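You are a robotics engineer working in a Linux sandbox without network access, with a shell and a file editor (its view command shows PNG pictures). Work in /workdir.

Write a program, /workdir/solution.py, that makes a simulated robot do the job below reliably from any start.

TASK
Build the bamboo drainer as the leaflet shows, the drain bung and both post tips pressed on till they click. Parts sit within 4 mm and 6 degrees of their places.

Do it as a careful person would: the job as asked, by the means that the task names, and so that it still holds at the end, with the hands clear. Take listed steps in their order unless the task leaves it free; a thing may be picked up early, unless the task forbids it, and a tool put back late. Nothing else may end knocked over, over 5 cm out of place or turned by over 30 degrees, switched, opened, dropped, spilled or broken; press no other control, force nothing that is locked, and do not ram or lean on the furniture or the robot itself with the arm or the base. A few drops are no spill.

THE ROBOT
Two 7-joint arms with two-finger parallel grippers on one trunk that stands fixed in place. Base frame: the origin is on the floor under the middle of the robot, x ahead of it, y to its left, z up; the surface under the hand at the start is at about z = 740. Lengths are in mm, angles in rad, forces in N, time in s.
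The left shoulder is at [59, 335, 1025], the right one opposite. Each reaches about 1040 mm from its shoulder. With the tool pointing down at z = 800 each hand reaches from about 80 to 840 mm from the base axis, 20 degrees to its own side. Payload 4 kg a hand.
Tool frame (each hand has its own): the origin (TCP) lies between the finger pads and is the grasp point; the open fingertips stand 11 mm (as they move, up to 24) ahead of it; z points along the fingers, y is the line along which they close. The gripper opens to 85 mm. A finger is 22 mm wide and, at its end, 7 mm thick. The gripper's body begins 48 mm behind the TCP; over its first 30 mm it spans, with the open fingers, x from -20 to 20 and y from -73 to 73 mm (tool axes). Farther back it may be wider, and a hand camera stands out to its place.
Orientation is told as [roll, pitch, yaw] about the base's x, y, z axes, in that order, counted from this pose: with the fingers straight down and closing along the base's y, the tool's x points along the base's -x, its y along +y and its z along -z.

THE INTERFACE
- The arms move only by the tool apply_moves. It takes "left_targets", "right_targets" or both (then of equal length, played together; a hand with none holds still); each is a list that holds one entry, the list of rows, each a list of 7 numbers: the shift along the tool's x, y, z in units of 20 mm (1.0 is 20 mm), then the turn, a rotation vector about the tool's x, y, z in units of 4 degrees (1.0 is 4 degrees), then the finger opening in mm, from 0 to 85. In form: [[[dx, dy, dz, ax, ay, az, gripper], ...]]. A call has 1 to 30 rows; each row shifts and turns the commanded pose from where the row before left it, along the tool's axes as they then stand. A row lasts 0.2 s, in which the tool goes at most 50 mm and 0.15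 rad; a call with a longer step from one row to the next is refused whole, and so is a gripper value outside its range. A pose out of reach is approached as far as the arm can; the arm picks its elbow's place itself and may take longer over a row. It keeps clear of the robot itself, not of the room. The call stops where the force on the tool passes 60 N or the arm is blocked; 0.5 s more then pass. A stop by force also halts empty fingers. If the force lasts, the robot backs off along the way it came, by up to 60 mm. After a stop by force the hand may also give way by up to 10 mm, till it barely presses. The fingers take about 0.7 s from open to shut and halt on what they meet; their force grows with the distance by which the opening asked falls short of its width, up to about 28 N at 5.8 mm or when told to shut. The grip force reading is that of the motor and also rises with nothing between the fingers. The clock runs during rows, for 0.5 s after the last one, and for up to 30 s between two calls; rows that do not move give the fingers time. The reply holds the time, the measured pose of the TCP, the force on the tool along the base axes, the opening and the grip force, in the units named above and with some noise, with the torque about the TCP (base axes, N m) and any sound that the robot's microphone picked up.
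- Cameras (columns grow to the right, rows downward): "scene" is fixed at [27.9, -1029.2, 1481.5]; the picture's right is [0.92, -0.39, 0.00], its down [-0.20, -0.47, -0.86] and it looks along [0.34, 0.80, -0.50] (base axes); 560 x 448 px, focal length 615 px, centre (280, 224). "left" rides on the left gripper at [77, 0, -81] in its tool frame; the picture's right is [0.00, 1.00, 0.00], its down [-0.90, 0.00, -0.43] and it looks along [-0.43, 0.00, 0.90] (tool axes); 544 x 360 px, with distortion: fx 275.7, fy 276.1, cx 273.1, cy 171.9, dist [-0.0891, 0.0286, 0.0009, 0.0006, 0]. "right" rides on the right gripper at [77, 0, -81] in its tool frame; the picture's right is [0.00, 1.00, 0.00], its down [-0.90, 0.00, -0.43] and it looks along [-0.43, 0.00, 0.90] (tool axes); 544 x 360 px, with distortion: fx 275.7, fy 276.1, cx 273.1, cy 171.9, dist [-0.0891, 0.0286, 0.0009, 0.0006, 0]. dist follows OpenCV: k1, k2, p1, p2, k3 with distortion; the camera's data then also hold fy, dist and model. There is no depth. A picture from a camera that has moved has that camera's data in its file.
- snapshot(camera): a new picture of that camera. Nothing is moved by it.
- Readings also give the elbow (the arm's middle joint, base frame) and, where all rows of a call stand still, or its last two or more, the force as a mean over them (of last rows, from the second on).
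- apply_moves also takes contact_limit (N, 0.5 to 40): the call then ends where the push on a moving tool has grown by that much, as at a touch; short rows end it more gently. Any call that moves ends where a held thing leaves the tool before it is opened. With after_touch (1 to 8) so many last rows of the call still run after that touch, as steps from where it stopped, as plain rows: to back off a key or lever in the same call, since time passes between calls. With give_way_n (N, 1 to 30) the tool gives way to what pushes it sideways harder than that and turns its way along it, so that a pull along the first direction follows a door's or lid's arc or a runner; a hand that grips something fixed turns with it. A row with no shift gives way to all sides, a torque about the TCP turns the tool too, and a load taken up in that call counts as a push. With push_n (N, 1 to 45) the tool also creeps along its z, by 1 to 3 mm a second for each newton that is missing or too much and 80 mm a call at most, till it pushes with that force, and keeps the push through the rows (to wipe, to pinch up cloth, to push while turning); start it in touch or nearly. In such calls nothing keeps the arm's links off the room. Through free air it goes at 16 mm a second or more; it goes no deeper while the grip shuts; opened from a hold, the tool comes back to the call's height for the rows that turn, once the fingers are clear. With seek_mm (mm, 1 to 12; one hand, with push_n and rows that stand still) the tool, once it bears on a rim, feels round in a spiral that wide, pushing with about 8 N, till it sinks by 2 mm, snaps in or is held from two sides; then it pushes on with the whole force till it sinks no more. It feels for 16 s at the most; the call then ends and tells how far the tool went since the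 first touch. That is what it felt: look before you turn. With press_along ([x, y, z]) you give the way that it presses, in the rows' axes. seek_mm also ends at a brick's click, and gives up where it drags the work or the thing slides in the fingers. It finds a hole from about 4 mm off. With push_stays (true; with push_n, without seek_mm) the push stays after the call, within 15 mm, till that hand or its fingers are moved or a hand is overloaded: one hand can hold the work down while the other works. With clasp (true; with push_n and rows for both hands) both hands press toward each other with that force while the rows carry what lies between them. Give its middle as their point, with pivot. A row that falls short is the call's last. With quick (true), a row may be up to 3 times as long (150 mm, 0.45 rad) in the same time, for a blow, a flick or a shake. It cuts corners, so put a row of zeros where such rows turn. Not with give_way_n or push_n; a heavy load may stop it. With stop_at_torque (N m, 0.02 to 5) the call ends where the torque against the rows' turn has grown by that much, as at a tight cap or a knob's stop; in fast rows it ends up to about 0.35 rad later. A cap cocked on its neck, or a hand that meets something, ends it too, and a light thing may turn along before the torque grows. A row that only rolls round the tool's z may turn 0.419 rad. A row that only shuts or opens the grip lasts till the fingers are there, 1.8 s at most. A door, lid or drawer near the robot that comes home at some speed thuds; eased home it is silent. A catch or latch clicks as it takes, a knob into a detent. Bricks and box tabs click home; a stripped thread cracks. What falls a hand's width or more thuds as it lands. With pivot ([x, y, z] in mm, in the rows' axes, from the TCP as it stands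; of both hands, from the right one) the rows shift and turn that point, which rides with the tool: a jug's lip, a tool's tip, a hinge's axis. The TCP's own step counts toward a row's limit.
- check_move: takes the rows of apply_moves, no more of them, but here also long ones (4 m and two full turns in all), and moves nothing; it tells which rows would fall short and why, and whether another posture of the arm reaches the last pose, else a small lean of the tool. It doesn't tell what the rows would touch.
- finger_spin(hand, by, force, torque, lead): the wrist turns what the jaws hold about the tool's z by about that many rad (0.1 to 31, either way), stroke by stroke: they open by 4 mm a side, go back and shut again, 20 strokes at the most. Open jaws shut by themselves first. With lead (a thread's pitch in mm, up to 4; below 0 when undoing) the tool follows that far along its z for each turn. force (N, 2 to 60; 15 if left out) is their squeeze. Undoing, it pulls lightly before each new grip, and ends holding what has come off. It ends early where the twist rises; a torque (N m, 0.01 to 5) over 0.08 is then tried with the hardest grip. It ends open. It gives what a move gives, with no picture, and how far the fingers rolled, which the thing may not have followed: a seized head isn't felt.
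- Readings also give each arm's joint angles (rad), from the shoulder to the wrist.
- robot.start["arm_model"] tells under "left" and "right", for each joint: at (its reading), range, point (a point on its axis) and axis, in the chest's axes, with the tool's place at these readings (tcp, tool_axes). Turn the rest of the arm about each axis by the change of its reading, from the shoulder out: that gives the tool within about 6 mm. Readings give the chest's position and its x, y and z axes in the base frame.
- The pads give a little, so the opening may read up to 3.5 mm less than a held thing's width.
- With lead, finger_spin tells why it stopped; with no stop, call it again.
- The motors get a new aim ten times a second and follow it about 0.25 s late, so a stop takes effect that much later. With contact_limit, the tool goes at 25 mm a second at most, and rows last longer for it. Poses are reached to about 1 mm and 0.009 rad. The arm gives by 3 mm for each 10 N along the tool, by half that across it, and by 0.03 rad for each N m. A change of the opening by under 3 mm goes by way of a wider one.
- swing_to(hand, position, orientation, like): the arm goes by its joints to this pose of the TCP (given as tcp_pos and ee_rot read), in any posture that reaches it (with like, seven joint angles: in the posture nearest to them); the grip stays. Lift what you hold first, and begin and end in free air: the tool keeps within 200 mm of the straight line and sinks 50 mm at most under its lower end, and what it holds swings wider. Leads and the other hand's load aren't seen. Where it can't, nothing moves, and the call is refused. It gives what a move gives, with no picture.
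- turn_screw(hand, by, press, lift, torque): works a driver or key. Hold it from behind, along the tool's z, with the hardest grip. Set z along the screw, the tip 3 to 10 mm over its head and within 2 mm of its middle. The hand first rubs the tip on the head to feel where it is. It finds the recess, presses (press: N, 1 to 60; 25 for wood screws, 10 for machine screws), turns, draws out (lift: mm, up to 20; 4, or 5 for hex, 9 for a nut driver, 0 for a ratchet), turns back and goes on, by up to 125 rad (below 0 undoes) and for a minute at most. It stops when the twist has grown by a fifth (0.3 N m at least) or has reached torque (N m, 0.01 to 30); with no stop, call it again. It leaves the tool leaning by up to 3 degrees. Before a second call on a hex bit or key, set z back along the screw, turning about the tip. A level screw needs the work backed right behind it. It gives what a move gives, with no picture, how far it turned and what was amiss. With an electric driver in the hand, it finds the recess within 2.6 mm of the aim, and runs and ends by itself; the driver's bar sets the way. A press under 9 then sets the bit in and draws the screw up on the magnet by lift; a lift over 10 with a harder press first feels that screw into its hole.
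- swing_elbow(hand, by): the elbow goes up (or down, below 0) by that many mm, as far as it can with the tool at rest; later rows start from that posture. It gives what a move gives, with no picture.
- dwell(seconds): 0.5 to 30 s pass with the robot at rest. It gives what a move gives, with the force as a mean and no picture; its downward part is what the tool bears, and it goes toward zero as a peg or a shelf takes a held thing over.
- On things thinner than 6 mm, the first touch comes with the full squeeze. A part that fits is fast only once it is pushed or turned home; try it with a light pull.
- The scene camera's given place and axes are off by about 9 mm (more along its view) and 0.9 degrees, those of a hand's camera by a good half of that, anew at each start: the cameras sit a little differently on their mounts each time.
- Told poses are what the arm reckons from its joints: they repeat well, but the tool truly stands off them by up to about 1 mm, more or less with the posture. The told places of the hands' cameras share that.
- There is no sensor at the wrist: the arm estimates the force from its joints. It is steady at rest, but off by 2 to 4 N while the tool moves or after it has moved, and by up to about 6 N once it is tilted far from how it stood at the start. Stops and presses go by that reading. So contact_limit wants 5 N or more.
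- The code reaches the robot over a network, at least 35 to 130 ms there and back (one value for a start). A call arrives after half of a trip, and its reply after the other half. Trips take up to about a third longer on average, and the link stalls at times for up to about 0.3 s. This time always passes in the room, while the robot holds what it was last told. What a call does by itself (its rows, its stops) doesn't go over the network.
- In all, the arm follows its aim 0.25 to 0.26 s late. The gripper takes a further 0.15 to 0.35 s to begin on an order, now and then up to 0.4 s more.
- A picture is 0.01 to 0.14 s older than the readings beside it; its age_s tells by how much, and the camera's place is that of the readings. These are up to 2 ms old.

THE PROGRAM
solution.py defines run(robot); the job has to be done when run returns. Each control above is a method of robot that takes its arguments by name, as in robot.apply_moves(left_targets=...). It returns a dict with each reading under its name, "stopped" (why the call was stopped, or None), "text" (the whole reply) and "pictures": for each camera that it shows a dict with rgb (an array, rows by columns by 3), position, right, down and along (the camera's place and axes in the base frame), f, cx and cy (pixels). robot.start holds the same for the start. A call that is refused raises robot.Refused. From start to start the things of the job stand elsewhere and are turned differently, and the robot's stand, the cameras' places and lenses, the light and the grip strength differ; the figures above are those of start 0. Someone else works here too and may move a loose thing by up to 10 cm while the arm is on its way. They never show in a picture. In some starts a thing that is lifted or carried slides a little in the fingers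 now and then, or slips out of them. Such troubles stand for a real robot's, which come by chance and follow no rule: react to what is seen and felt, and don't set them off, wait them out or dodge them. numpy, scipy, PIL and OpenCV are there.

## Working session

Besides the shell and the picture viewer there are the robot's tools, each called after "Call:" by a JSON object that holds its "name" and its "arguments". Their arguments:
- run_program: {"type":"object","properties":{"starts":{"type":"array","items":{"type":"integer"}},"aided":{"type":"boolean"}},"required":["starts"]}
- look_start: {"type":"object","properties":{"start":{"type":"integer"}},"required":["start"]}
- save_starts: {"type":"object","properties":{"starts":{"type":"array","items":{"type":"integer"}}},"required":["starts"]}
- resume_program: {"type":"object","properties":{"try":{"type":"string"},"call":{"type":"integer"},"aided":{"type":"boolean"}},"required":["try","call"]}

Start 0 reads:
t: 0.0
left_tcp_pos: [502.6, 208.7, 976.2]
left_ee_rot: [-0.002, -0.002, 0.002]
left_contact_force: [0.0, 0.0, 0.0]
left_ft_torque: [0.0, 0.0, 0.0]
left_opening: 85.2
left_finger_force: 0.0
left_joint angles: [-0.267, 0.557, -0.853, 1.541, 0.435, 1.241, 2.487]
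left_elbow: [267.9, 395.0, 1384.0]
right_tcp_pos: [530.5, -118.6, 1022.2]
right_ee_rot: [0.002, 0.0, 0.004]
right_contact_force: [0.0, 0.0, 0.0]
right_ft_torque: [0.0, 0.0, 0.0]
right_opening: 85.2
right_finger_force: 0.1
right_joint angles: [0.056, 0.6, -0.675, 1.232, 0.363, 1.426, 2.452]
right_elbow: [295.0, -323.9, 1374.1]
chest position: [-0.0, 0.0, 1024.9]
chest axes: [[1.0, 0.0004, 0.0], [-0.0004, 1.0, 0.0], [0.0, 0.0, 1.0]]
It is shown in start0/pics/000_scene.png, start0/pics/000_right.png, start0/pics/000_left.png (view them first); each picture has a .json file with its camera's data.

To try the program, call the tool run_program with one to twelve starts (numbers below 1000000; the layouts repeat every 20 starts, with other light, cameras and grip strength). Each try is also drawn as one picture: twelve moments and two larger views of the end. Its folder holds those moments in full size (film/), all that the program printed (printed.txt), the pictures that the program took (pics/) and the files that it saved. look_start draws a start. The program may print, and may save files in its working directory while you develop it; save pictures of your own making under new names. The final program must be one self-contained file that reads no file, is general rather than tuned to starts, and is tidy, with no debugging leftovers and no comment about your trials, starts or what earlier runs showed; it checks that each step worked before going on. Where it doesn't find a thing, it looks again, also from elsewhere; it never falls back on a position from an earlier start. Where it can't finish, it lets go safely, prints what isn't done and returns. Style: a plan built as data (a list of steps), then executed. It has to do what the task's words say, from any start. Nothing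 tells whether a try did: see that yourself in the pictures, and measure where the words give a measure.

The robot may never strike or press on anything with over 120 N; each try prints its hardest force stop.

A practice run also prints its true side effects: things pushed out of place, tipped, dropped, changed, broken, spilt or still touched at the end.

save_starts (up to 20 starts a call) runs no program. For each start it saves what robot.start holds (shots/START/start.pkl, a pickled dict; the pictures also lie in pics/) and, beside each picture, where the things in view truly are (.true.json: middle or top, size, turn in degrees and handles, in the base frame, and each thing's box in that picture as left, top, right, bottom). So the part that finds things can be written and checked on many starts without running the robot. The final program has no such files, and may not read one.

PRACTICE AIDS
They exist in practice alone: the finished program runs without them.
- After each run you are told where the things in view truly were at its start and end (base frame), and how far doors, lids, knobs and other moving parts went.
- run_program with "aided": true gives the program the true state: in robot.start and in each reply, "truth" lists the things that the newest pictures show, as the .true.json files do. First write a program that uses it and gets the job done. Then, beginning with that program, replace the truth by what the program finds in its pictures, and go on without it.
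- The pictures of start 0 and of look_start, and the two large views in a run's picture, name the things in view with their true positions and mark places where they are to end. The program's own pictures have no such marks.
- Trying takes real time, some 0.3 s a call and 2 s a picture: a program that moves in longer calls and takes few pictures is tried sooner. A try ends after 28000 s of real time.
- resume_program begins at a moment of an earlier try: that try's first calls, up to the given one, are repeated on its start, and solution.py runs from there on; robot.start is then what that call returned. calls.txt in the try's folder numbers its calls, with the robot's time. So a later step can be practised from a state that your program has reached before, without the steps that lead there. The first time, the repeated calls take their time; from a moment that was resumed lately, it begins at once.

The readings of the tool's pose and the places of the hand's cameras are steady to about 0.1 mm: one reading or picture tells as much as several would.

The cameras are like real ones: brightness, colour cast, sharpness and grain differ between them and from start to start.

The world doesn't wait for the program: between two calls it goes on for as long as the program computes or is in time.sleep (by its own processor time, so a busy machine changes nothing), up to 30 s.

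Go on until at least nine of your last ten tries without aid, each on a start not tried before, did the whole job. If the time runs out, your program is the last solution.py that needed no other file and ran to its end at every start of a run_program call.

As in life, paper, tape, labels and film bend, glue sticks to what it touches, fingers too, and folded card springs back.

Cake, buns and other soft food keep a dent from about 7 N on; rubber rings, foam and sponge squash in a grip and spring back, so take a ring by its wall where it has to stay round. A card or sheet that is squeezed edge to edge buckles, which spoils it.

```bash
cd /workdir; ls -laR . | head -50; cat start0/pics/*.json; nproc; free -g
```

```text
.:
total 16
drwxr-xr-x  4 agent agent 4096 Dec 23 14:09 .
drwxr-xr-x 22 root  root  4096 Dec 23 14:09 ..
drwxr-xr-x  2 agent agent 4096 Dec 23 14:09 pics
drwxr-xr-x  3 agent agent 4096 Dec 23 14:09 start0

./pics:
total 8
drwxr-xr-x 2 agent agent 4096 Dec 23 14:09 .
drwxr-xr-x 4 agent agent 4096 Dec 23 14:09 ..

./start0:
total 12
drwxr-xr-x 3 agent agent 4096 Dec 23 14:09 .
drwxr-xr-x 4 agent agent 4096 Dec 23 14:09 ..
drwxr-xr-x 2 agent agent 4096 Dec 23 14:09 pics

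./start0/pics:
total 1004
drwxr-xr-x 2 agent agent   4096 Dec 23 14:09 .
drwxr-xr-x 3 agent agent   4096 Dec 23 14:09 ..
-rw-r--r-- 1 agent agent    272 Jan  1  1970 000_left.json
-rw-r--r-- 1 agent agent 294134 Jan  1  1970 000_left.png
-rw-r--r-- 1 agent agent    271 Jan  1  1970 000_right.json
-rw-r--r-- 1 agent agent 313052 Jan  1  1970 000_right.png
-rw-r--r-- 1 agent agent    195 Jan  1  1970 000_scene.json
-rw-r--r-- 1 agent agent 394423 Jan  1  1970 000_scene.png
{"position": [425.5, 207.8, 1057.3], "right": [-0.0016, 1.0, -0.0031], "down": [0.9014, 0.0027, 0.4329], "along": [0.433, -0.0021, -0.9014], "f": 275.7, "cx": 273.1, "cy": 171.9, "fy": 276.1, "dist": [-0.0891, 0.0286, 0.0009, 0.0006, 0], "model": "radial", "age_s": 0.022}{"position": [453.4, -118.3, 1104.2], "right": [-0.0034, 1.0, 0.0002], "down": [0.9024, 0.003, 0.4308], "along": [0.4308, 0.0016, -0.9024], "f": 275.7, "cx": 273.1, "cy": 171.9, "fy": 276.1, "dist": [-0.0891, 0.0286, 0.0009, 0.0006, 0], "model": "radial", "age_s": 0.047}{"position": [27.9, -1029.2, 1481.5], "right": [0.9217, -0.388, 0.0], "down": [-0.1958, -0.4651, -0.8634], "along": [0.335, 0.7957, -0.5046], "f": 615.4, "cx": 280.0, "cy": 224.0, "age_s": 0.025}2
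               total        used        free      shared  buff/cache   available
Mem:               3           0           3           0           0           3
Swap:              0           0           0
```

View /workdir/start0/pics/000_scene.png

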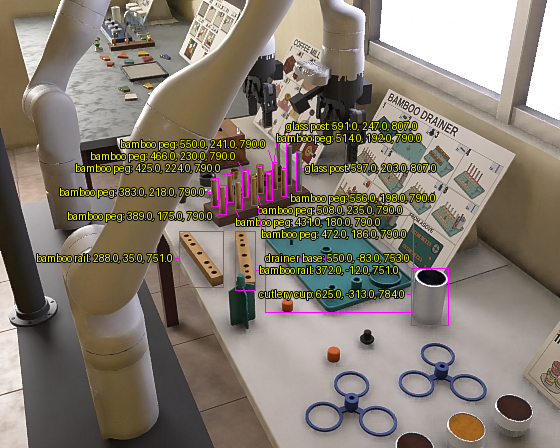

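View /workdir/start0/pics/000_right.png

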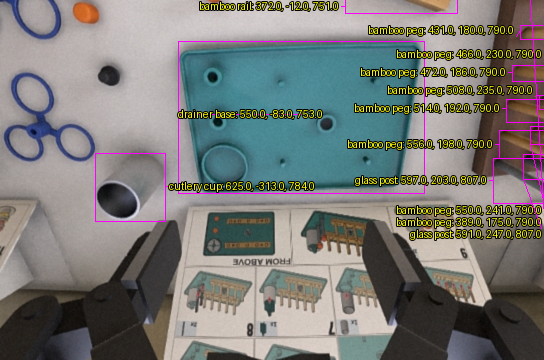

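View /workdir/start0/pics/000_left.png

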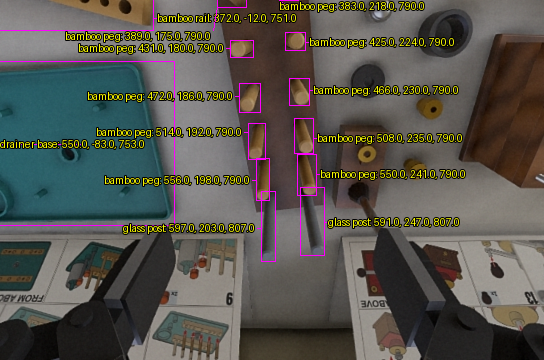

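Call:
{"name": "save_starts", "arguments": {"starts": [0,1,2,3,4,5,6,7,8,9,10,11,12,13,14,15,16,17,18,19]}}

```text
shots/0: start.pkl, pics/000_scene.true.json, pics/000_right.true.json, pics/000_left.true.json
shots/1: start.pkl, pics/000_scene.true.json, pics/000_right.true.json, pics/000_left.true.json
shots/2: start.pkl, pics/000_scene.true.json, pics/000_right.true.json, pics/000_left.true.json
shots/3: start.pkl, pics/000_scene.true.json, pics/000_right.true.json, pics/000_left.true.json
shots/4: start.pkl, pics/000_scene.true.json, pics/000_right.true.json, pics/000_left.true.json
shots/5: start.pkl, pics/000_scene.true.json, pics/000_right.true.json, pics/000_left.true.json
shots/6: start.pkl, pics/000_scene.true.json, pics/000_right.true.json, pics/000_left.true.json
shots/7: start.pkl, pics/000_scene.true.json, pics/000_right.true.json, pics/000_left.true.json
shots/8: start.pkl, pics/000_scene.true.json, pics/000_right.true.json, pics/000_left.true.json
shots/9: start.pkl, pics/000_scene.true.json, pics/000_right.true.json, pics/000_left.true.json
shots/10: start.pkl, pics/000_scene.true.json, pics/000_right.true.json, pics/000_left.true.json
shots/11: start.pkl, pics/000_scene.true.json, pics/000_right.true.json, pics/000_left.true.json
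shots/12: start.pkl, pics/000_scene.true.json, pics/000_right.true.json, pics/000_left.true.json
shots/13: start.pkl, pics/000_scene.true.json, pics/000_right.true.json, pics/000_left.true.json
shots/14: start.pkl, pics/000_scene.true.json, pics/000_right.true.json, pics/000_left.true.json
shots/15: start.pkl, pics/000_scene.true.json, pics/000_right.true.json, pics/000_left.true.json
shots/16: start.pkl, pics/000_scene.true.json, pics/000_right.true.json, pics/000_left.true.json
shots/17: start.pkl, pics/000_scene.true.json, pics/000_right.true.json, pics/000_left.true.json
shots/18: start.pkl, pics/000_scene.true.json, pics/000_right.true.json, pics/000_left.true.json
shots/19: start.pkl, pics/000_scene.true.json, pics/000_right.true.json, pics/000_left.true.json
```

Call:
{"name": "look_start", "arguments": {"start": 1}}

```text
t: 0.0
left_tcp_pos: [460.4, 288.6, 1081.5]
left_ee_rot: [0.0, 0.0, 0.0]
left_contact_force: [0.0, 0.0, 0.0]
left_ft_torque: [0.0, 0.0, 0.0]
left_opening: 85.2
left_finger_force: 0.0
left_joint angles: [-0.59, 0.361, -0.993, 1.47, 0.304, 1.471, 2.738]
left_elbow: [175.0, 417.1, 1419.9]
right_tcp_pos: [520.3, -156.8, 1039.7]
right_ee_rot: [0.0, 0.0, 0.0]
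right_contact_force: [0.0, 0.0, 0.0]
right_ft_torque: [0.0, 0.0, 0.0]
right_opening: 85.2
right_finger_force: 0.2
right_joint angles: [-0.045, 0.539, -0.705, 1.281, 0.344, 1.442, 2.51]
right_elbow: [271.9, -346.0, 1388.1]
chest position: [0.2, 0.1, 1024.8]
chest axes: [[1.0, 0.0004, 0.0], [-0.0004, 1.0, 0.0], [0.0, 0.0, 1.0]]
pictures: runs/002_start1/pics/000_scene.png, runs/002_start1/pics/000_right.png, runs/002_start1/pics/000_left.png
```

```bash
cd /workdir; ls shots/0 shots/0/pics; cat shots/0/pics/000_scene.true.json; echo; python3 -c "
import pickle
d=pickle.load(open('shots/0/start.pkl','rb'))
for k,v in d.items():
    if k!='pictures': print(k, v)
print({k:{a:(b if a!='rgb' else b.shape) for a,b in v.items()} for k,v in d['pictures'].items()})
"
```

```text
shots/0:
pics
start.pkl

shots/0/pics:
000_left.json
000_left.png
000_left.true.json
000_right.json
000_right.png
000_right.true.json
000_scene.json
000_scene.png
000_scene.true.json
{"time_s": 0.0, "things": [{"name": "drainer base", "centre": [550.0, -83.0, 753.0], "size": [300.0, 200.0, 27.0], "yaw": -88.0, "tilt": 0, "foot_top_z": [740.0, 767.0], "box": [265, 215, 413, 312]}, {"name": "bamboo rail", "centre": [288.0, 35.0, 751.0], "size": [194.0, 24.0, 22.0], "yaw": -86.0, "tilt": 0, "foot_top_z": [740.0, 762.0], "box": [179, 231, 223, 287]}, {"name": "bamboo rail", "centre": [372.0, -12.0, 751.0], "size": [194.0, 24.0, 22.0], "yaw": -105.0, "tilt": 0, "foot_top_z": [740.0, 762.0], "box": [235, 231, 255, 290]}, {"name": "bamboo peg", "centre": [383.0, 218.0, 790.0], "size": [12.0, 12.0, 90.0], "yaw": -82.0, "tilt": 0, "foot_top_z": [745.0, 835.0], "box": [211, 178, 218, 206]}, {"name": "bamboo peg", "centre": [425.0, 224.0, 790.0], "size": [12.0, 12.0, 90.0], "yaw": -82.0, "tilt": 0, "foot_top_z": [745.0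, 835.0], "box": [227, 174, 233, 202]}, {"name": "bamboo peg", "centre": [466.0, 230.0, 790.0], "size": [12.0, 12.0, 90.0], "yaw": -82.0, "tilt": 0, "foot_top_z": [745.0, 835.0], "box": [242, 170, 248, 197]}, {"name": "bamboo peg", "centre": [508.0, 235.0, 790.0], "size": [12.0, 12.0, 90.0], "yaw": -82.0, "tilt": 0, "foot_top_z": [745.0, 835.0], "box": [257, 166, 263, 193]}, {"name": "bamboo peg", "centre": [550.0, 241.0, 790.0], "size": [12.0, 12.0, 90.0], "yaw": -82.0, "tilt": 0, "foot_top_z": [745.0, 835.0], "box": [272, 162, 277, 189]}, {"name": "bamboo peg", "centre": [389.0, 175.0, 790.0], "size": [12.0, 12.0, 90.0], "yaw": -82.0, "tilt": 0, "foot_top_z": [745.0, 835.0], "box": [219, 185, 226, 214]}, {"name": "bamboo peg", "centre": [431.0, 180.0, 790.0], "size": [12.0, 12.0, 90.0], "yaw": -82.0, "tilt": 0, "foot_top_z": [745.0, 835.0], "box": [235, 181, 242, 209]}, {"name": "bamboo peg", "centre": [472.0, 186.0, 790.0], "size": [12.0, 12.0, 90.0], "yaw": -82.0, "tilt": 0, "foot_top_z": [745.0, 835.0], "box": [251, 177, 257, 205]}, {"name": "bamboo peg", "centre": [514.0, 192.0, 790.0], "size": [12.0, 12.0, 90.0], "yaw": -82.0, "tilt": 0, "foot_top_z": [745.0, 835.0], "box": [266, 172, 272, 200]}, {"name": "bamboo peg", "centre": [556.0, 198.0, 790.0], "size": [12.0, 12.0, 90.0], "yaw": -82.0, "tilt": 0, "foot_top_z": [745.0, 835.0], "box": [281, 168, 286, 196]}, {"name": "glass post", "centre": [591.0, 247.0, 807.0], "size": [12.0, 12.0, 125.0], "yaw": -82.0, "tilt": 0, "foot_top_z": [745.0, 870.0], "box": [286, 145, 291, 185]}, {"name": "glass post", "centre": [597.0, 203.0, 807.0], "size": [12.0, 12.0, 125.0], "yaw": -82.0, "tilt": 0, "foot_top_z": [745.0, 870.0], "box": [296, 151, 301, 191]}, {"name": "cutlery cup", "centre": [625.0, -313.0, 784.0], "size": [59.0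, 59.0, 88.0], "yaw": 163.0, "tilt": 0, "foot_top_z": [740.0, 828.0], "box": [411, 268, 448, 325]}]}
stopped None
text t: 0.0
left_tcp_pos: [502.6, 208.7, 976.2]
left_ee_rot: [-0.002, -0.002, 0.002]
left_contact_force: [0.0, 0.0, 0.0]
left_ft_torque: [0.0, 0.0, 0.0]
left_opening: 85.2
left_finger_force: 0.0
left_joint angles: [-0.267, 0.557, -0.853, 1.541, 0.435, 1.241, 2.487]
left_elbow: [267.9, 395.0, 1384.0]
right_tcp_pos: [530.5, -118.6, 1022.2]
right_ee_rot: [0.002, 0.0, 0.004]
right_contact_force: [0.0, 0.0, 0.0]
right_ft_torque: [0.0, 0.0, 0.0]
right_opening: 85.2
right_finger_force: 0.1
right_joint angles: [0.056, 0.6, -0.675, 1.232, 0.363, 1.426, 2.452]
right_elbow: [295.0, -323.9, 1374.1]
chest position: [-0.0, 0.0, 1024.9]
chest axes: [[1.0, 0.0004, 0.0], [-0.0004, 1.0, 0.0], [0.0, 0.0, 1.0]]
t 0.0
left_tcp_pos [502.6, 208.7, 976.2]
left_ee_rot [-0.002, -0.002, 0.002]
left_contact_force [0.0, 0.0, 0.0]
left_ft_torque [0.0, 0.0, 0.0]
left_opening 85.2
left_finger_force 0.0
left_joint angles [-0.267, 0.557, -0.853, 1.541, 0.435, 1.241, 2.487]
left_elbow [267.9, 395.0, 1384.0]
right_tcp_pos [530.5, -118.6, 1022.2]
right_ee_rot [0.002, 0.0, 0.004]
right_contact_force [0.0, 0.0, 0.0]
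right_ft_torque [0.0, 0.0, 0.0]
right_opening 85.2
right_finger_force 0.1
right_joint angles [0.056, 0.6, -0.675, 1.232, 0.363, 1.426, 2.452]
right_elbow [295.0, -323.9, 1374.1]
chest position [-0.0, 0.0, 1024.9]
chest axes [[1.0, 0.0004, 0.0], [-0.0004, 1.0, 0.0], [0.0, 0.0, 1.0]]
arm_model {'left': {'at': [-0.26721, 0.55711, -0.85347, 1.5413, 0.43511, 1.24006, 2.48657], 'range': [[-3.05433, 3.05433], [-2.19911, 2.19911], [-3.05433, 3.05433], [0.03491, 2.53073], [-3.05433, 3.05433], [-2.04204, 2.04204], [-3.05433, 3.05433]], 'point': [[60.0, 330.0, -128.4], [58.6, 335.2, 0.0], [164.2, 370.7, 178.6], [268.7, 395.0, 359.7], [422.5, 270.0, 295.0], [502.1, 208.9, 260.8], [502.3, 208.6, 93.4]], 'axis': [[0.0, 0.0, -1.0], [-0.264, 0.9645, 0.0], [0.51, 0.1396, 0.8488], [0.4434, 0.8029, -0.3984], [0.7518, -0.5752, -0.3225], [0.6078, 0.7941, 0.0007], [0.0023, -0.0009, -1.0]], 'slides': [False, False, False, False, False, False, False], 'tcp': [502.7, 208.5, -48.7], 'tool_axes': [[-1.0, -0.0017, -0.0023], [-0.0017, 1.0, -0.0009], [0.0023, -0.0009, -1.0]]}, 'right': {'at': [0.05568, 0.60109, -0.67492, 1.23203, 0.36338, 1.42611, 2.45184], 'range': [[-3.05433, 3.05433], [-2.19911, 2.19911], [-3.05433, 3.05433], [0.03491, 2.53073], [-3.05433, 3.05433], [-2.04204, 2.04204], [-3.05433, 3.05433]], 'point': [[60.0, -330.0, -128.4], [60.3, -335.4, 0.0], [179.5, -335.1, 173.5], [294.7, -323.7, 349.3], [449.8, -187.0, 321.8], [530.3, -119.9, 306.8], [530.3, -119.3, 139.3]], 'axis': [[0.0, 0.0, 1.0], [-0.0557, 0.9984, 0.0], [-0.5647, -0.0315, -0.8247], [-0.558, 0.7509, 0.3534], [-0.7612, -0.6327, 0.1424], [-0.639, 0.7692, 0.0016], [-0.0003, -0.0024, 1.0]], 'slides': [False, False, False, False, False, False, False], 'tcp': [530.3, -119.0, -2.7], 'tool_axes': [[-1.0, -0.0035, -0.0004], [-0.0035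, 1.0, 0.0024], [0.0003, 0.0024, -1.0]]}}
{'scene': {'position': array([   27.9, -1029.2,  1481.5]), 'right': array([ 0.9217, -0.388 ,  0.    ]), 'down': array([-0.1958, -0.4651, -0.8634]), 'along': array([ 0.335 ,  0.7957, -0.5046]), 'f': 615.4, 'cx': 280.0, 'cy': 224.0, 'age_s': 0.025, 'rgb': (448, 560, 3)}, 'right': {'position': array([ 453.4, -118.3, 1104.2]), 'right': array([-3.4e-03,  1.0e+00,  2.0e-04]), 'down': array([0.9024, 0.003 , 0.4308]), 'along': array([ 0.4308,  0.0016, -0.9024]), 'f': 275.7, 'cx': 273.1, 'cy': 171.9, 'fy': 276.1, 'dist': array([-0.0891,  0.0286,  0.0009,  0.0006,  0.    ]), 'model': 'radial', 'age_s': 0.047, 'rgb': (360, 544, 3)}, 'left': {'position': array([ 425.5,  207.8, 1057.3]), 'right': array([-0.0016,  1.    , -0.0031]), 'down': array([0.9014, 0.0027, 0.4329]), 'along': array([ 0.433 , -0.0021, -0.9014]), 'f': 275.7, 'cx': 273.1, 'cy': 171.9, 'fy': 276.1, 'dist': array([-0.0891,  0.0286,  0.0009,  0.0006,  0.    ]), 'model': 'radial', 'age_s': 0.022, 'rgb': (360, 544, 3)}}
```

View /workdir/runs/002_start1/pics/000_scene.png

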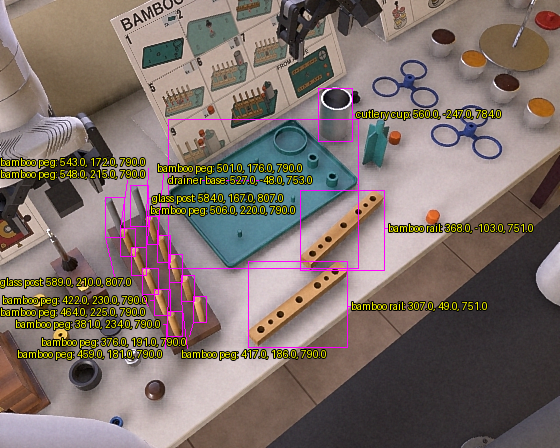

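```bash
cd /workdir; mkdir -p tmp; python3 -c "
from PIL import Image
for cam in ['scene','right','left']:
  for g in range(0,20,6):
    ims=[Image.open(f'shots/{i}/pics/000_{cam}.png') for i in range(g,min(g+6,20))]
    w,h=ims[0].size
    M=Image.new('RGB',(w*3,h*2))
    for k,im in enumerate(ims): M.paste(im,((k%3)*w,(k//3)*h))
    M.save(f'tmp/{cam}_{g}.png')
"
python3 -c "
import json,pickle
for i in range(20):
    seen={}
    for cam in ['scene','right','left']:
        for t in json.load(open(f'shots/{i}/pics/000_{cam}.true.json'))['things']:
            seen[(t['name'],tuple(t['centre']))]=t
    d=pickle.load(open(f'shots/{i}/start.pkl','rb'))
    print(i, d['left_tcp_pos'], d['right_tcp_pos'], d['pictures']['scene']['position'], d['chest position'])
    pegs=[k[1] for k in seen if k[0]=='bamboo peg']
    for k,t in seen.items():
        if k[0]!='bamboo peg': print('   ',t['name'],t['centre'],t['size'],t['yaw'],t['foot_top_z'], {a:b for a,b in t.items() if a not in ('name','centre','size','yaw','foot_top_z','tilt','box')})
    print('    pegs',len(pegs),pegs[0],pegs[-1], seen[('bamboo peg',pegs[0])]['size'])
"
```

```text
0 [502.6, 208.7, 976.2] [530.5, -118.6, 1022.2] [   27.9 -1029.2  1481.5] [-0.0, 0.0, 1024.9]
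    drainer base [550.0, -83.0, 753.0] [300.0, 200.0, 27.0] -88.0 [740.0, 767.0] {}
    bamboo rail [288.0, 35.0, 751.0] [194.0, 24.0, 22.0] -86.0 [740.0, 762.0] {}
    bamboo rail [372.0, -12.0, 751.0] [194.0, 24.0, 22.0] -105.0 [740.0, 762.0] {}
    glass post [591.0, 247.0, 807.0] [12.0, 12.0, 125.0] -82.0 [745.0, 870.0] {}
    glass post [597.0, 203.0, 807.0] [12.0, 12.0, 125.0] -82.0 [745.0, 870.0] {}
    cutlery cup [625.0, -313.0, 784.0] [59.0, 59.0, 88.0] 163.0 [740.0, 828.0] {}
    pegs 10 (383.0, 218.0, 790.0) (556.0, 198.0, 790.0) [12.0, 12.0, 90.0]
1 [460.4, 288.6, 1081.5] [520.3, -156.8, 1039.7] [  24.1  314.7 1615. ] [0.2, 0.1, 1024.8]
    drainer base [527.0, -48.0, 753.0] [300.0, 200.0, 27.0] -90.0 [740.0, 767.0] {}
    bamboo rail [307.0, 49.0, 751.0] [194.0, 24.0, 22.0] -88.0 [740.0, 762.0] {}
    bamboo rail [368.0, -103.0, 751.0] [194.0, 24.0, 22.0] -83.0 [740.0, 762.0] {}
    glass post [589.0, 210.0, 807.0] [12.0, 12.0, 125.0] -97.0 [745.0, 870.0] {}
    glass post [584.0, 167.0, 807.0] [12.0, 12.0, 125.0] -97.0 [745.0, 870.0] {}
    cutlery cup [560.0, -247.0, 784.0] [59.0, 59.0, 88.0] -98.0 [740.0, 828.0] {}
    pegs 10 (381.0, 234.0, 790.0) (543.0, 172.0, 790.0) [12.0, 12.0, 90.0]
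2 [495.0, 223.6, 1010.1] [523.6, -144.5, 988.9] [  74.   329.9 1529. ] [-0.1, -0.1, 1024.9]
    drainer base [525.0, -40.0, 753.0] [300.0, 200.0, 27.0] -88.0 [740.0, 767.0] {}
    bamboo rail [286.0, -148.0, 751.0] [194.0, 24.0, 22.0] -92.0 [740.0, 762.0] {}
    bamboo rail [340.0, -79.0, 751.0] [194.0, 24.0, 22.0] -95.0 [740.0, 762.0] {}
    glass post [614.0, 217.0, 807.0] [12.0, 12.0, 125.0] -87.0 [745.0, 870.0] {}
    glass post [616.0, 173.0, 807.0] [12.0, 12.0, 125.0] -87.0 [745.0, 870.0] {}
    cutlery cup [576.0, -315.0, 784.0] [59.0, 59.0, 88.0] 35.0 [740.0, 828.0] {}
    pegs 10 (404.0, 205.0, 790.0) (574.0, 171.0, 790.0) [12.0, 12.0, 90.0]
3 [456.5, 295.2, 1073.3] [455.5, -64.7, 1025.5] [  47.4  411.5 1588.5] [-0.1, -0.1, 1024.9]
    drainer base [495.0, 0.0, 753.0] [300.0, 200.0, 27.0] -85.0 [740.0, 767.0] {}
    bamboo rail [265.0, 51.0, 751.0] [194.0, 24.0, 22.0] -90.0 [740.0, 762.0] {}
    bamboo rail [339.0, -23.0, 751.0] [194.0, 24.0, 22.0] -81.0 [740.0, 762.0] {}
    glass post [475.0, 267.0, 807.0] [12.0, 12.0, 125.0] -87.0 [745.0, 870.0] {}
    glass post [478.0, 223.0, 807.0] [12.0, 12.0, 125.0] -87.0 [745.0, 870.0] {}
    cutlery cup [523.0, -256.0, 784.0] [59.0, 59.0, 88.0] -159.0 [740.0, 828.0] {}
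    pegs 10 (266.0, 257.0, 790.0) (436.0, 221.0, 790.0) [12.0, 12.0, 90.0]
4 [507.4, 373.9, 1079.0] [533.1, -103.1, 982.5] [  68.2  978.7 1541.7] [0.1, 0.2, 1024.7]
    drainer base [541.0, 56.0, 753.0] [300.0, 200.0, 27.0] -91.0 [740.0, 767.0] {}
    bamboo rail [355.0, 36.0, 751.0] [194.0, 24.0, 22.0] -89.0 [740.0, 762.0] {}
    bamboo rail [473.0, 348.0, 751.0] [194.0, 24.0, 22.0] 2.0 [740.0, 762.0] {}
    glass post [675.0, 289.0, 807.0] [12.0, 12.0, 125.0] -91.0 [745.0, 870.0] {}
    glass post [674.0, 245.0, 807.0] [12.0, 12.0, 125.0] -91.0 [745.0, 870.0] {}
    cutlery cup [665.0, -172.0, 784.0] [59.0, 59.0, 88.0] -134.0 [740.0, 828.0] {}
    pegs 10 (465.0, 293.0, 790.0) (632.0, 246.0, 790.0) [12.0, 12.0, 90.0]
5 [499.6, 359.3, 1054.3] [524.2, -142.8, 978.7] [  63.   671.8 1423.4] [-0.0, 0.1, 1024.9]
    drainer base [553.0, -18.0, 753.0] [300.0, 200.0, 27.0] -90.0 [740.0, 767.0] {}
    bamboo rail [361.0, 84.0, 751.0] [194.0, 24.0, 22.0] -78.0 [740.0, 762.0] {}
    bamboo rail [423.0, -5.0, 751.0] [194.0, 24.0, 22.0] -90.0 [740.0, 762.0] {}
    glass post [575.0, 272.0, 807.0] [12.0, 12.0, 125.0] -93.0 [745.0, 870.0] {}
    glass post [572.0, 228.0, 807.0] [12.0, 12.0, 125.0] -93.0 [745.0, 870.0] {}
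    cutlery cup [778.0, -214.0, 784.0] [59.0, 59.0, 88.0] 145.0 [740.0, 828.0] {}
    pegs 10 (365.0, 284.0, 790.0) (530.0, 230.0, 790.0) [12.0, 12.0, 90.0]
6 [515.8, 355.9, 1012.0] [529.9, -119.1, 1027.3] [ 251.3 -649.9 1345.5] [0.2, -0.0, 1024.8]
    drainer base [478.0, 1.0, 753.0] [300.0, 200.0, 27.0] -88.0 [740.0, 767.0] {}
    bamboo rail [256.0, 0.0, 751.0] [194.0, 24.0, 22.0] -86.0 [740.0, 762.0] {}
    bamboo rail [320.0, 53.0, 751.0] [194.0, 24.0, 22.0] -100.0 [740.0, 762.0] {}
    glass post [530.0, 256.0, 807.0] [12.0, 12.0, 125.0] -86.0 [745.0, 870.0] {}
    glass post [533.0, 212.0, 807.0] [12.0, 12.0, 125.0] -86.0 [745.0, 870.0] {}
    cutlery cup [534.0, -226.0, 784.0] [59.0, 59.0, 88.0] -88.0 [740.0, 828.0] {}
    pegs 10 (320.0, 241.0, 790.0) (491.0, 209.0, 790.0) [12.0, 12.0, 90.0]
7 [513.3, 319.6, 1058.2] [522.7, -147.9, 1003.9] [  79.9  707.5 1329.8] [-0.2, 0.1, 1024.7]
    drainer base [479.0, -64.0, 753.0] [300.0, 200.0, 27.0] -90.0 [740.0, 767.0] {}
    bamboo rail [252.0, -56.0, 751.0] [194.0, 24.0, 22.0] -83.0 [740.0, 762.0] {}
    bamboo rail [330.0, -39.0, 751.0] [194.0, 24.0, 22.0] -100.0 [740.0, 762.0] {}
    glass post [466.0, 187.0, 807.0] [12.0, 12.0, 125.0] -104.0 [745.0, 870.0] {}
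    glass post [455.0, 144.0, 807.0] [12.0, 12.0, 125.0] -104.0 [745.0, 870.0] {}
    cutlery cup [566.0, -286.0, 784.0] [59.0, 59.0, 88.0] 52.0 [740.0, 828.0] {}
    pegs 10 (261.0, 236.0, 790.0) (414.0, 154.0, 790.0) [12.0, 12.0, 90.0]
8 [488.0, 393.0, 988.0] [376.2, 3.0, 1028.5] [ -58.9  616.1 1376. ] [0.0, 0.1, 1024.9]
    drainer base [533.0, 89.0, 753.0] [300.0, 200.0, 27.0] -91.0 [740.0, 767.0] {}
    bamboo rail [319.0, 111.0, 751.0] [194.0, 24.0, 22.0] -88.0 [740.0, 762.0] {}
    bamboo rail [366.0, 103.0, 751.0] [194.0, 24.0, 22.0] -89.0 [740.0, 762.0] {}
    glass post [514.0, 386.0, 807.0] [12.0, 12.0, 125.0] -73.0 [745.0, 870.0] {}
    glass post [527.0, 344.0, 807.0] [12.0, 12.0, 125.0] -73.0 [745.0, 870.0] {}
    cutlery cup [548.0, -158.0, 784.0] [59.0, 59.0, 88.0] 28.0 [740.0, 828.0] {}
    pegs 10 (314.0, 325.0, 790.0) (487.0, 332.0, 790.0) [12.0, 12.0, 90.0]
9 [535.1, 326.5, 976.3] [449.4, -97.0, 1042.7] [ 105.   105.9 1704.3] [0.1, 0.0, 1024.7]
    drainer base [501.0, 8.0, 753.0] [300.0, 200.0, 27.0] -92.0 [740.0, 767.0] {}
    bamboo rail [260.0, 44.0, 751.0] [194.0, 24.0, 22.0] 88.0 [740.0, 762.0] {}
    bamboo rail [326.0, 52.0, 751.0] [194.0, 24.0, 22.0] -83.0 [740.0, 762.0] {}
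    glass post [512.0, 284.0, 807.0] [12.0, 12.0, 125.0] -84.0 [745.0, 870.0] {}
    glass post [517.0, 240.0, 807.0] [12.0, 12.0, 125.0] -84.0 [745.0, 870.0] {}
    cutlery cup [444.0, -196.0, 784.0] [59.0, 59.0, 88.0] -5.0 [740.0, 828.0] {}
    pegs 10 (303.0, 261.0, 790.0) (475.0, 235.0, 790.0) [12.0, 12.0, 90.0]
10 [436.7, 146.3, 1071.6] [494.8, -226.6, 1046.3] [ 237.   -85.4 1751.6] [0.0, 0.2, 1024.7]
    drainer base [526.0, -111.0, 753.0] [300.0, 200.0, 27.0] -99.0 [740.0, 767.0] {}
    bamboo rail [302.0, -18.0, 751.0] [194.0, 24.0, 22.0] -101.0 [740.0, 762.0] {}
    bamboo rail [367.0, -148.0, 751.0] [194.0, 24.0, 22.0] -86.0 [740.0, 762.0] {}
    glass post [545.0, 184.0, 807.0] [12.0, 12.0, 125.0] -87.0 [745.0, 870.0] {}
    glass post [547.0, 140.0, 807.0] [12.0, 12.0, 125.0] -87.0 [745.0, 870.0] {}
    cutlery cup [600.0, -361.0, 784.0] [59.0, 59.0, 88.0] 127.0 [740.0, 828.0] {}
    pegs 10 (335.0, 174.0, 790.0) (505.0, 138.0, 790.0) [12.0, 12.0, 90.0]
11 [462.8, 593.1, 1056.7] [376.3, 1.3, 1002.8] [-229.4 -337.3 1396.2] [-0.0, 0.2, 1024.7]
    drainer base [481.0, 88.0, 753.0] [300.0, 200.0, 27.0] -90.0 [740.0, 767.0] {}
    bamboo rail [252.0, 153.0, 751.0] [194.0, 24.0, 22.0] -97.0 [740.0, 762.0] {}
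    bamboo rail [314.0, 23.0, 751.0] [194.0, 24.0, 22.0] 89.0 [740.0, 762.0] {}
    glass post [483.0, 377.0, 807.0] [12.0, 12.0, 125.0] -91.0 [745.0, 870.0] {}
    glass post [483.0, 333.0, 807.0] [12.0, 12.0, 125.0] -91.0 [745.0, 870.0] {}
    cutlery cup [476.0, -119.0, 784.0] [59.0, 59.0, 88.0] -72.0 [740.0, 828.0] {}
    pegs 10 (273.0, 380.0, 790.0) (441.0, 333.0, 790.0) [12.0, 12.0, 90.0]
12 [536.2, 324.4, 1005.2] [450.2, -91.1, 1043.5] [ 116.6 -845.  1163.7] [-0.0, -0.0, 1024.8]
    drainer base [454.0, 9.0, 753.0] [300.0, 200.0, 27.0] -89.0 [740.0, 767.0] {}
    bamboo rail [243.0, -65.0, 751.0] [194.0, 24.0, 22.0] 97.0 [740.0, 762.0] {}
    bamboo rail [296.0, 52.0, 751.0] [194.0, 24.0, 22.0] -90.0 [740.0, 762.0] {}
    glass post [460.0, 245.0, 807.0] [12.0, 12.0, 125.0] -91.0 [745.0, 870.0] {}
    glass post [459.0, 201.0, 807.0] [12.0, 12.0, 125.0] -91.0 [745.0, 870.0] {}
    cutlery cup [484.0, -213.0, 784.0] [59.0, 59.0, 88.0] 137.0 [740.0, 828.0] {}
    pegs 10 (250.0, 249.0, 790.0) (417.0, 202.0, 790.0) [12.0, 12.0, 90.0]
13 [460.2, 477.4, 1050.1] [373.4, -46.7, 1043.9] [-406.2 1100.5 1948.2] [0.1, 0.1, 1024.9]
    drainer base [488.0, 106.0, 753.0] [300.0, 200.0, 27.0] -86.0 [740.0, 767.0] {}
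    bamboo rail [243.0, 220.0, 751.0] [194.0, 24.0, 22.0] -98.0 [740.0, 762.0] {}
    bamboo rail [322.0, -8.0, 751.0] [194.0, 24.0, 22.0] -84.0 [740.0, 762.0] {}
    glass post [564.0, 368.0, 807.0] [12.0, 12.0, 125.0] -84.0 [745.0, 870.0] {}
    glass post [569.0, 324.0, 807.0] [12.0, 12.0, 125.0] -84.0 [745.0, 870.0] {}
    cutlery cup [596.0, -147.0, 784.0] [59.0, 59.0, 88.0] 55.0 [740.0, 828.0] {}
    pegs 10 (355.0, 347.0, 790.0) (527.0, 320.0, 790.0) [12.0, 12.0, 90.0]
14 [469.1, 274.2, 1018.0] [507.9, -194.3, 998.9] [-383.1 -780.5 2117.3] [-0.0, -0.0, 1024.9]
    drainer base [460.0, -40.0, 753.0] [300.0, 200.0, 27.0] -92.0 [740.0, 767.0] {}
    bamboo rail [238.0, 6.0, 751.0] [194.0, 24.0, 22.0] -95.0 [740.0, 762.0] {}
    bamboo rail [298.0, 0.0, 751.0] [194.0, 24.0, 22.0] -90.0 [740.0, 762.0] {}
    glass post [534.0, 233.0, 807.0] [12.0, 12.0, 125.0] -90.0 [745.0, 870.0] {}
    glass post [534.0, 189.0, 807.0] [12.0, 12.0, 125.0] -90.0 [745.0, 870.0] {}
    cutlery cup [588.0, -263.0, 784.0] [59.0, 59.0, 88.0] -35.0 [740.0, 828.0] {}
    pegs 10 (324.0, 233.0, 790.0) (492.0, 189.0, 790.0) [12.0, 12.0, 90.0]
15 [423.3, 462.5, 1064.1] [376.2, -9.8, 1076.4] [-158.2  702.8 1460.9] [0.1, -0.0, 1024.8]
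    drainer base [458.0, 102.0, 753.0] [300.0, 200.0, 27.0] -92.0 [740.0, 767.0] {}
    bamboo rail [256.0, 83.0, 751.0] [194.0, 24.0, 22.0] -90.0 [740.0, 762.0] {}
    bamboo rail [307.0, 102.0, 751.0] [194.0, 24.0, 22.0] -92.0 [740.0, 762.0] {}
    glass post [471.0, 358.0, 807.0] [12.0, 12.0, 125.0] -86.0 [745.0, 870.0] {}
    glass post [474.0, 314.0, 807.0] [12.0, 12.0, 125.0] -86.0 [745.0, 870.0] {}
    cutlery cup [536.0, -121.0, 784.0] [59.0, 59.0, 88.0] -50.0 [740.0, 828.0] {}
    pegs 10 (261.0, 341.0, 790.0) (432.0, 311.0, 790.0) [12.0, 12.0, 90.0]
16 [483.7, 576.3, 1014.4] [375.8, 14.9, 1033.0] [  96.7  814.7 1468.6] [-0.1, -0.0, 1024.8]
    drainer base [533.0, 80.0, 753.0] [300.0, 200.0, 27.0] -91.0 [740.0, 767.0] {}
    bamboo rail [308.0, 156.0, 751.0] [194.0, 24.0, 22.0] -105.0 [740.0, 762.0] {}
    bamboo rail [400.0, 74.0, 751.0] [194.0, 24.0, 22.0] -91.0 [740.0, 762.0] {}
    glass post [525.0, 385.0, 807.0] [12.0, 12.0, 125.0] -77.0 [745.0, 870.0] {}
    glass post [535.0, 342.0, 807.0] [12.0, 12.0, 125.0] -77.0 [745.0, 870.0] {}
    cutlery cup [569.0, -119.0, 784.0] [59.0, 59.0, 88.0] -85.0 [740.0, 828.0] {}
    pegs 10 (320.0, 339.0, 790.0) (494.0, 333.0, 790.0) [12.0, 12.0, 90.0]
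17 [460.4, 289.2, 1038.0] [372.8, -52.3, 1054.0] [  44.7  374.4 1543.9] [-0.0, -0.0, 1024.9]
    drainer base [529.0, 7.0, 753.0] [300.0, 200.0, 27.0] -92.0 [740.0, 767.0] {}
    bamboo rail [281.0, 43.0, 751.0] [194.0, 24.0, 22.0] 87.0 [740.0, 762.0] {}
    bamboo rail [378.0, 41.0, 751.0] [194.0, 24.0, 22.0] -87.0 [740.0, 762.0] {}
    glass post [581.0, 255.0, 807.0] [12.0, 12.0, 125.0] -92.0 [745.0, 870.0] {}
    glass post [579.0, 211.0, 807.0] [12.0, 12.0, 125.0] -92.0 [745.0, 870.0] {}
    cutlery cup [340.0, -255.0, 784.0] [59.0, 59.0, 88.0] 49.0 [740.0, 828.0] {}
    pegs 10 (371.0, 263.0, 790.0) (537.0, 213.0, 790.0) [12.0, 12.0, 90.0]
18 [478.9, 257.0, 1046.8] [451.0, -85.4, 1036.3] [ 146.5 -670.3 1366.9] [0.1, -0.0, 1024.9]
    drainer base [528.0, 0.0, 753.0] [300.0, 200.0, 27.0] -95.0 [740.0, 767.0] {}
    bamboo rail [309.0, 47.0, 751.0] [194.0, 24.0, 22.0] -101.0 [740.0, 762.0] {}
    bamboo rail [379.0, 23.0, 751.0] [194.0, 24.0, 22.0] -93.0 [740.0, 762.0] {}
    glass post [568.0, 291.0, 807.0] [12.0, 12.0, 125.0] -78.0 [745.0, 870.0] {}
    glass post [577.0, 248.0, 807.0] [12.0, 12.0, 125.0] -78.0 [745.0, 870.0] {}
    cutlery cup [723.0, -214.0, 784.0] [59.0, 59.0, 88.0] -157.0 [740.0, 828.0] {}
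    pegs 10 (363.0, 246.0, 790.0) (536.0, 239.0, 790.0) [12.0, 12.0, 90.0]
19 [464.2, 282.7, 1011.9] [450.8, -90.9, 1065.4] [-460.2 -860.9 1949.5] [-0.0, 0.0, 1024.9]
    drainer base [488.0, -1.0, 753.0] [300.0, 200.0, 27.0] -93.0 [740.0, 767.0] {}
    bamboo rail [272.0, -14.0, 751.0] [194.0, 24.0, 22.0] 96.0 [740.0, 762.0] {}
    bamboo rail [344.0, 48.0, 751.0] [194.0, 24.0, 22.0] -94.0 [740.0, 762.0] {}
    glass post [495.0, 295.0, 807.0] [12.0, 12.0, 125.0] -80.0 [745.0, 870.0] {}
    glass post [503.0, 251.0, 807.0] [12.0, 12.0, 125.0] -80.0 [745.0, 870.0] {}
    cutlery cup [523.0, -216.0, 784.0] [59.0, 59.0, 88.0] -24.0 [740.0, 828.0] {}
    pegs 10 (288.0, 259.0, 790.0) (461.0, 244.0, 790.0) [12.0, 12.0, 90.0]
```

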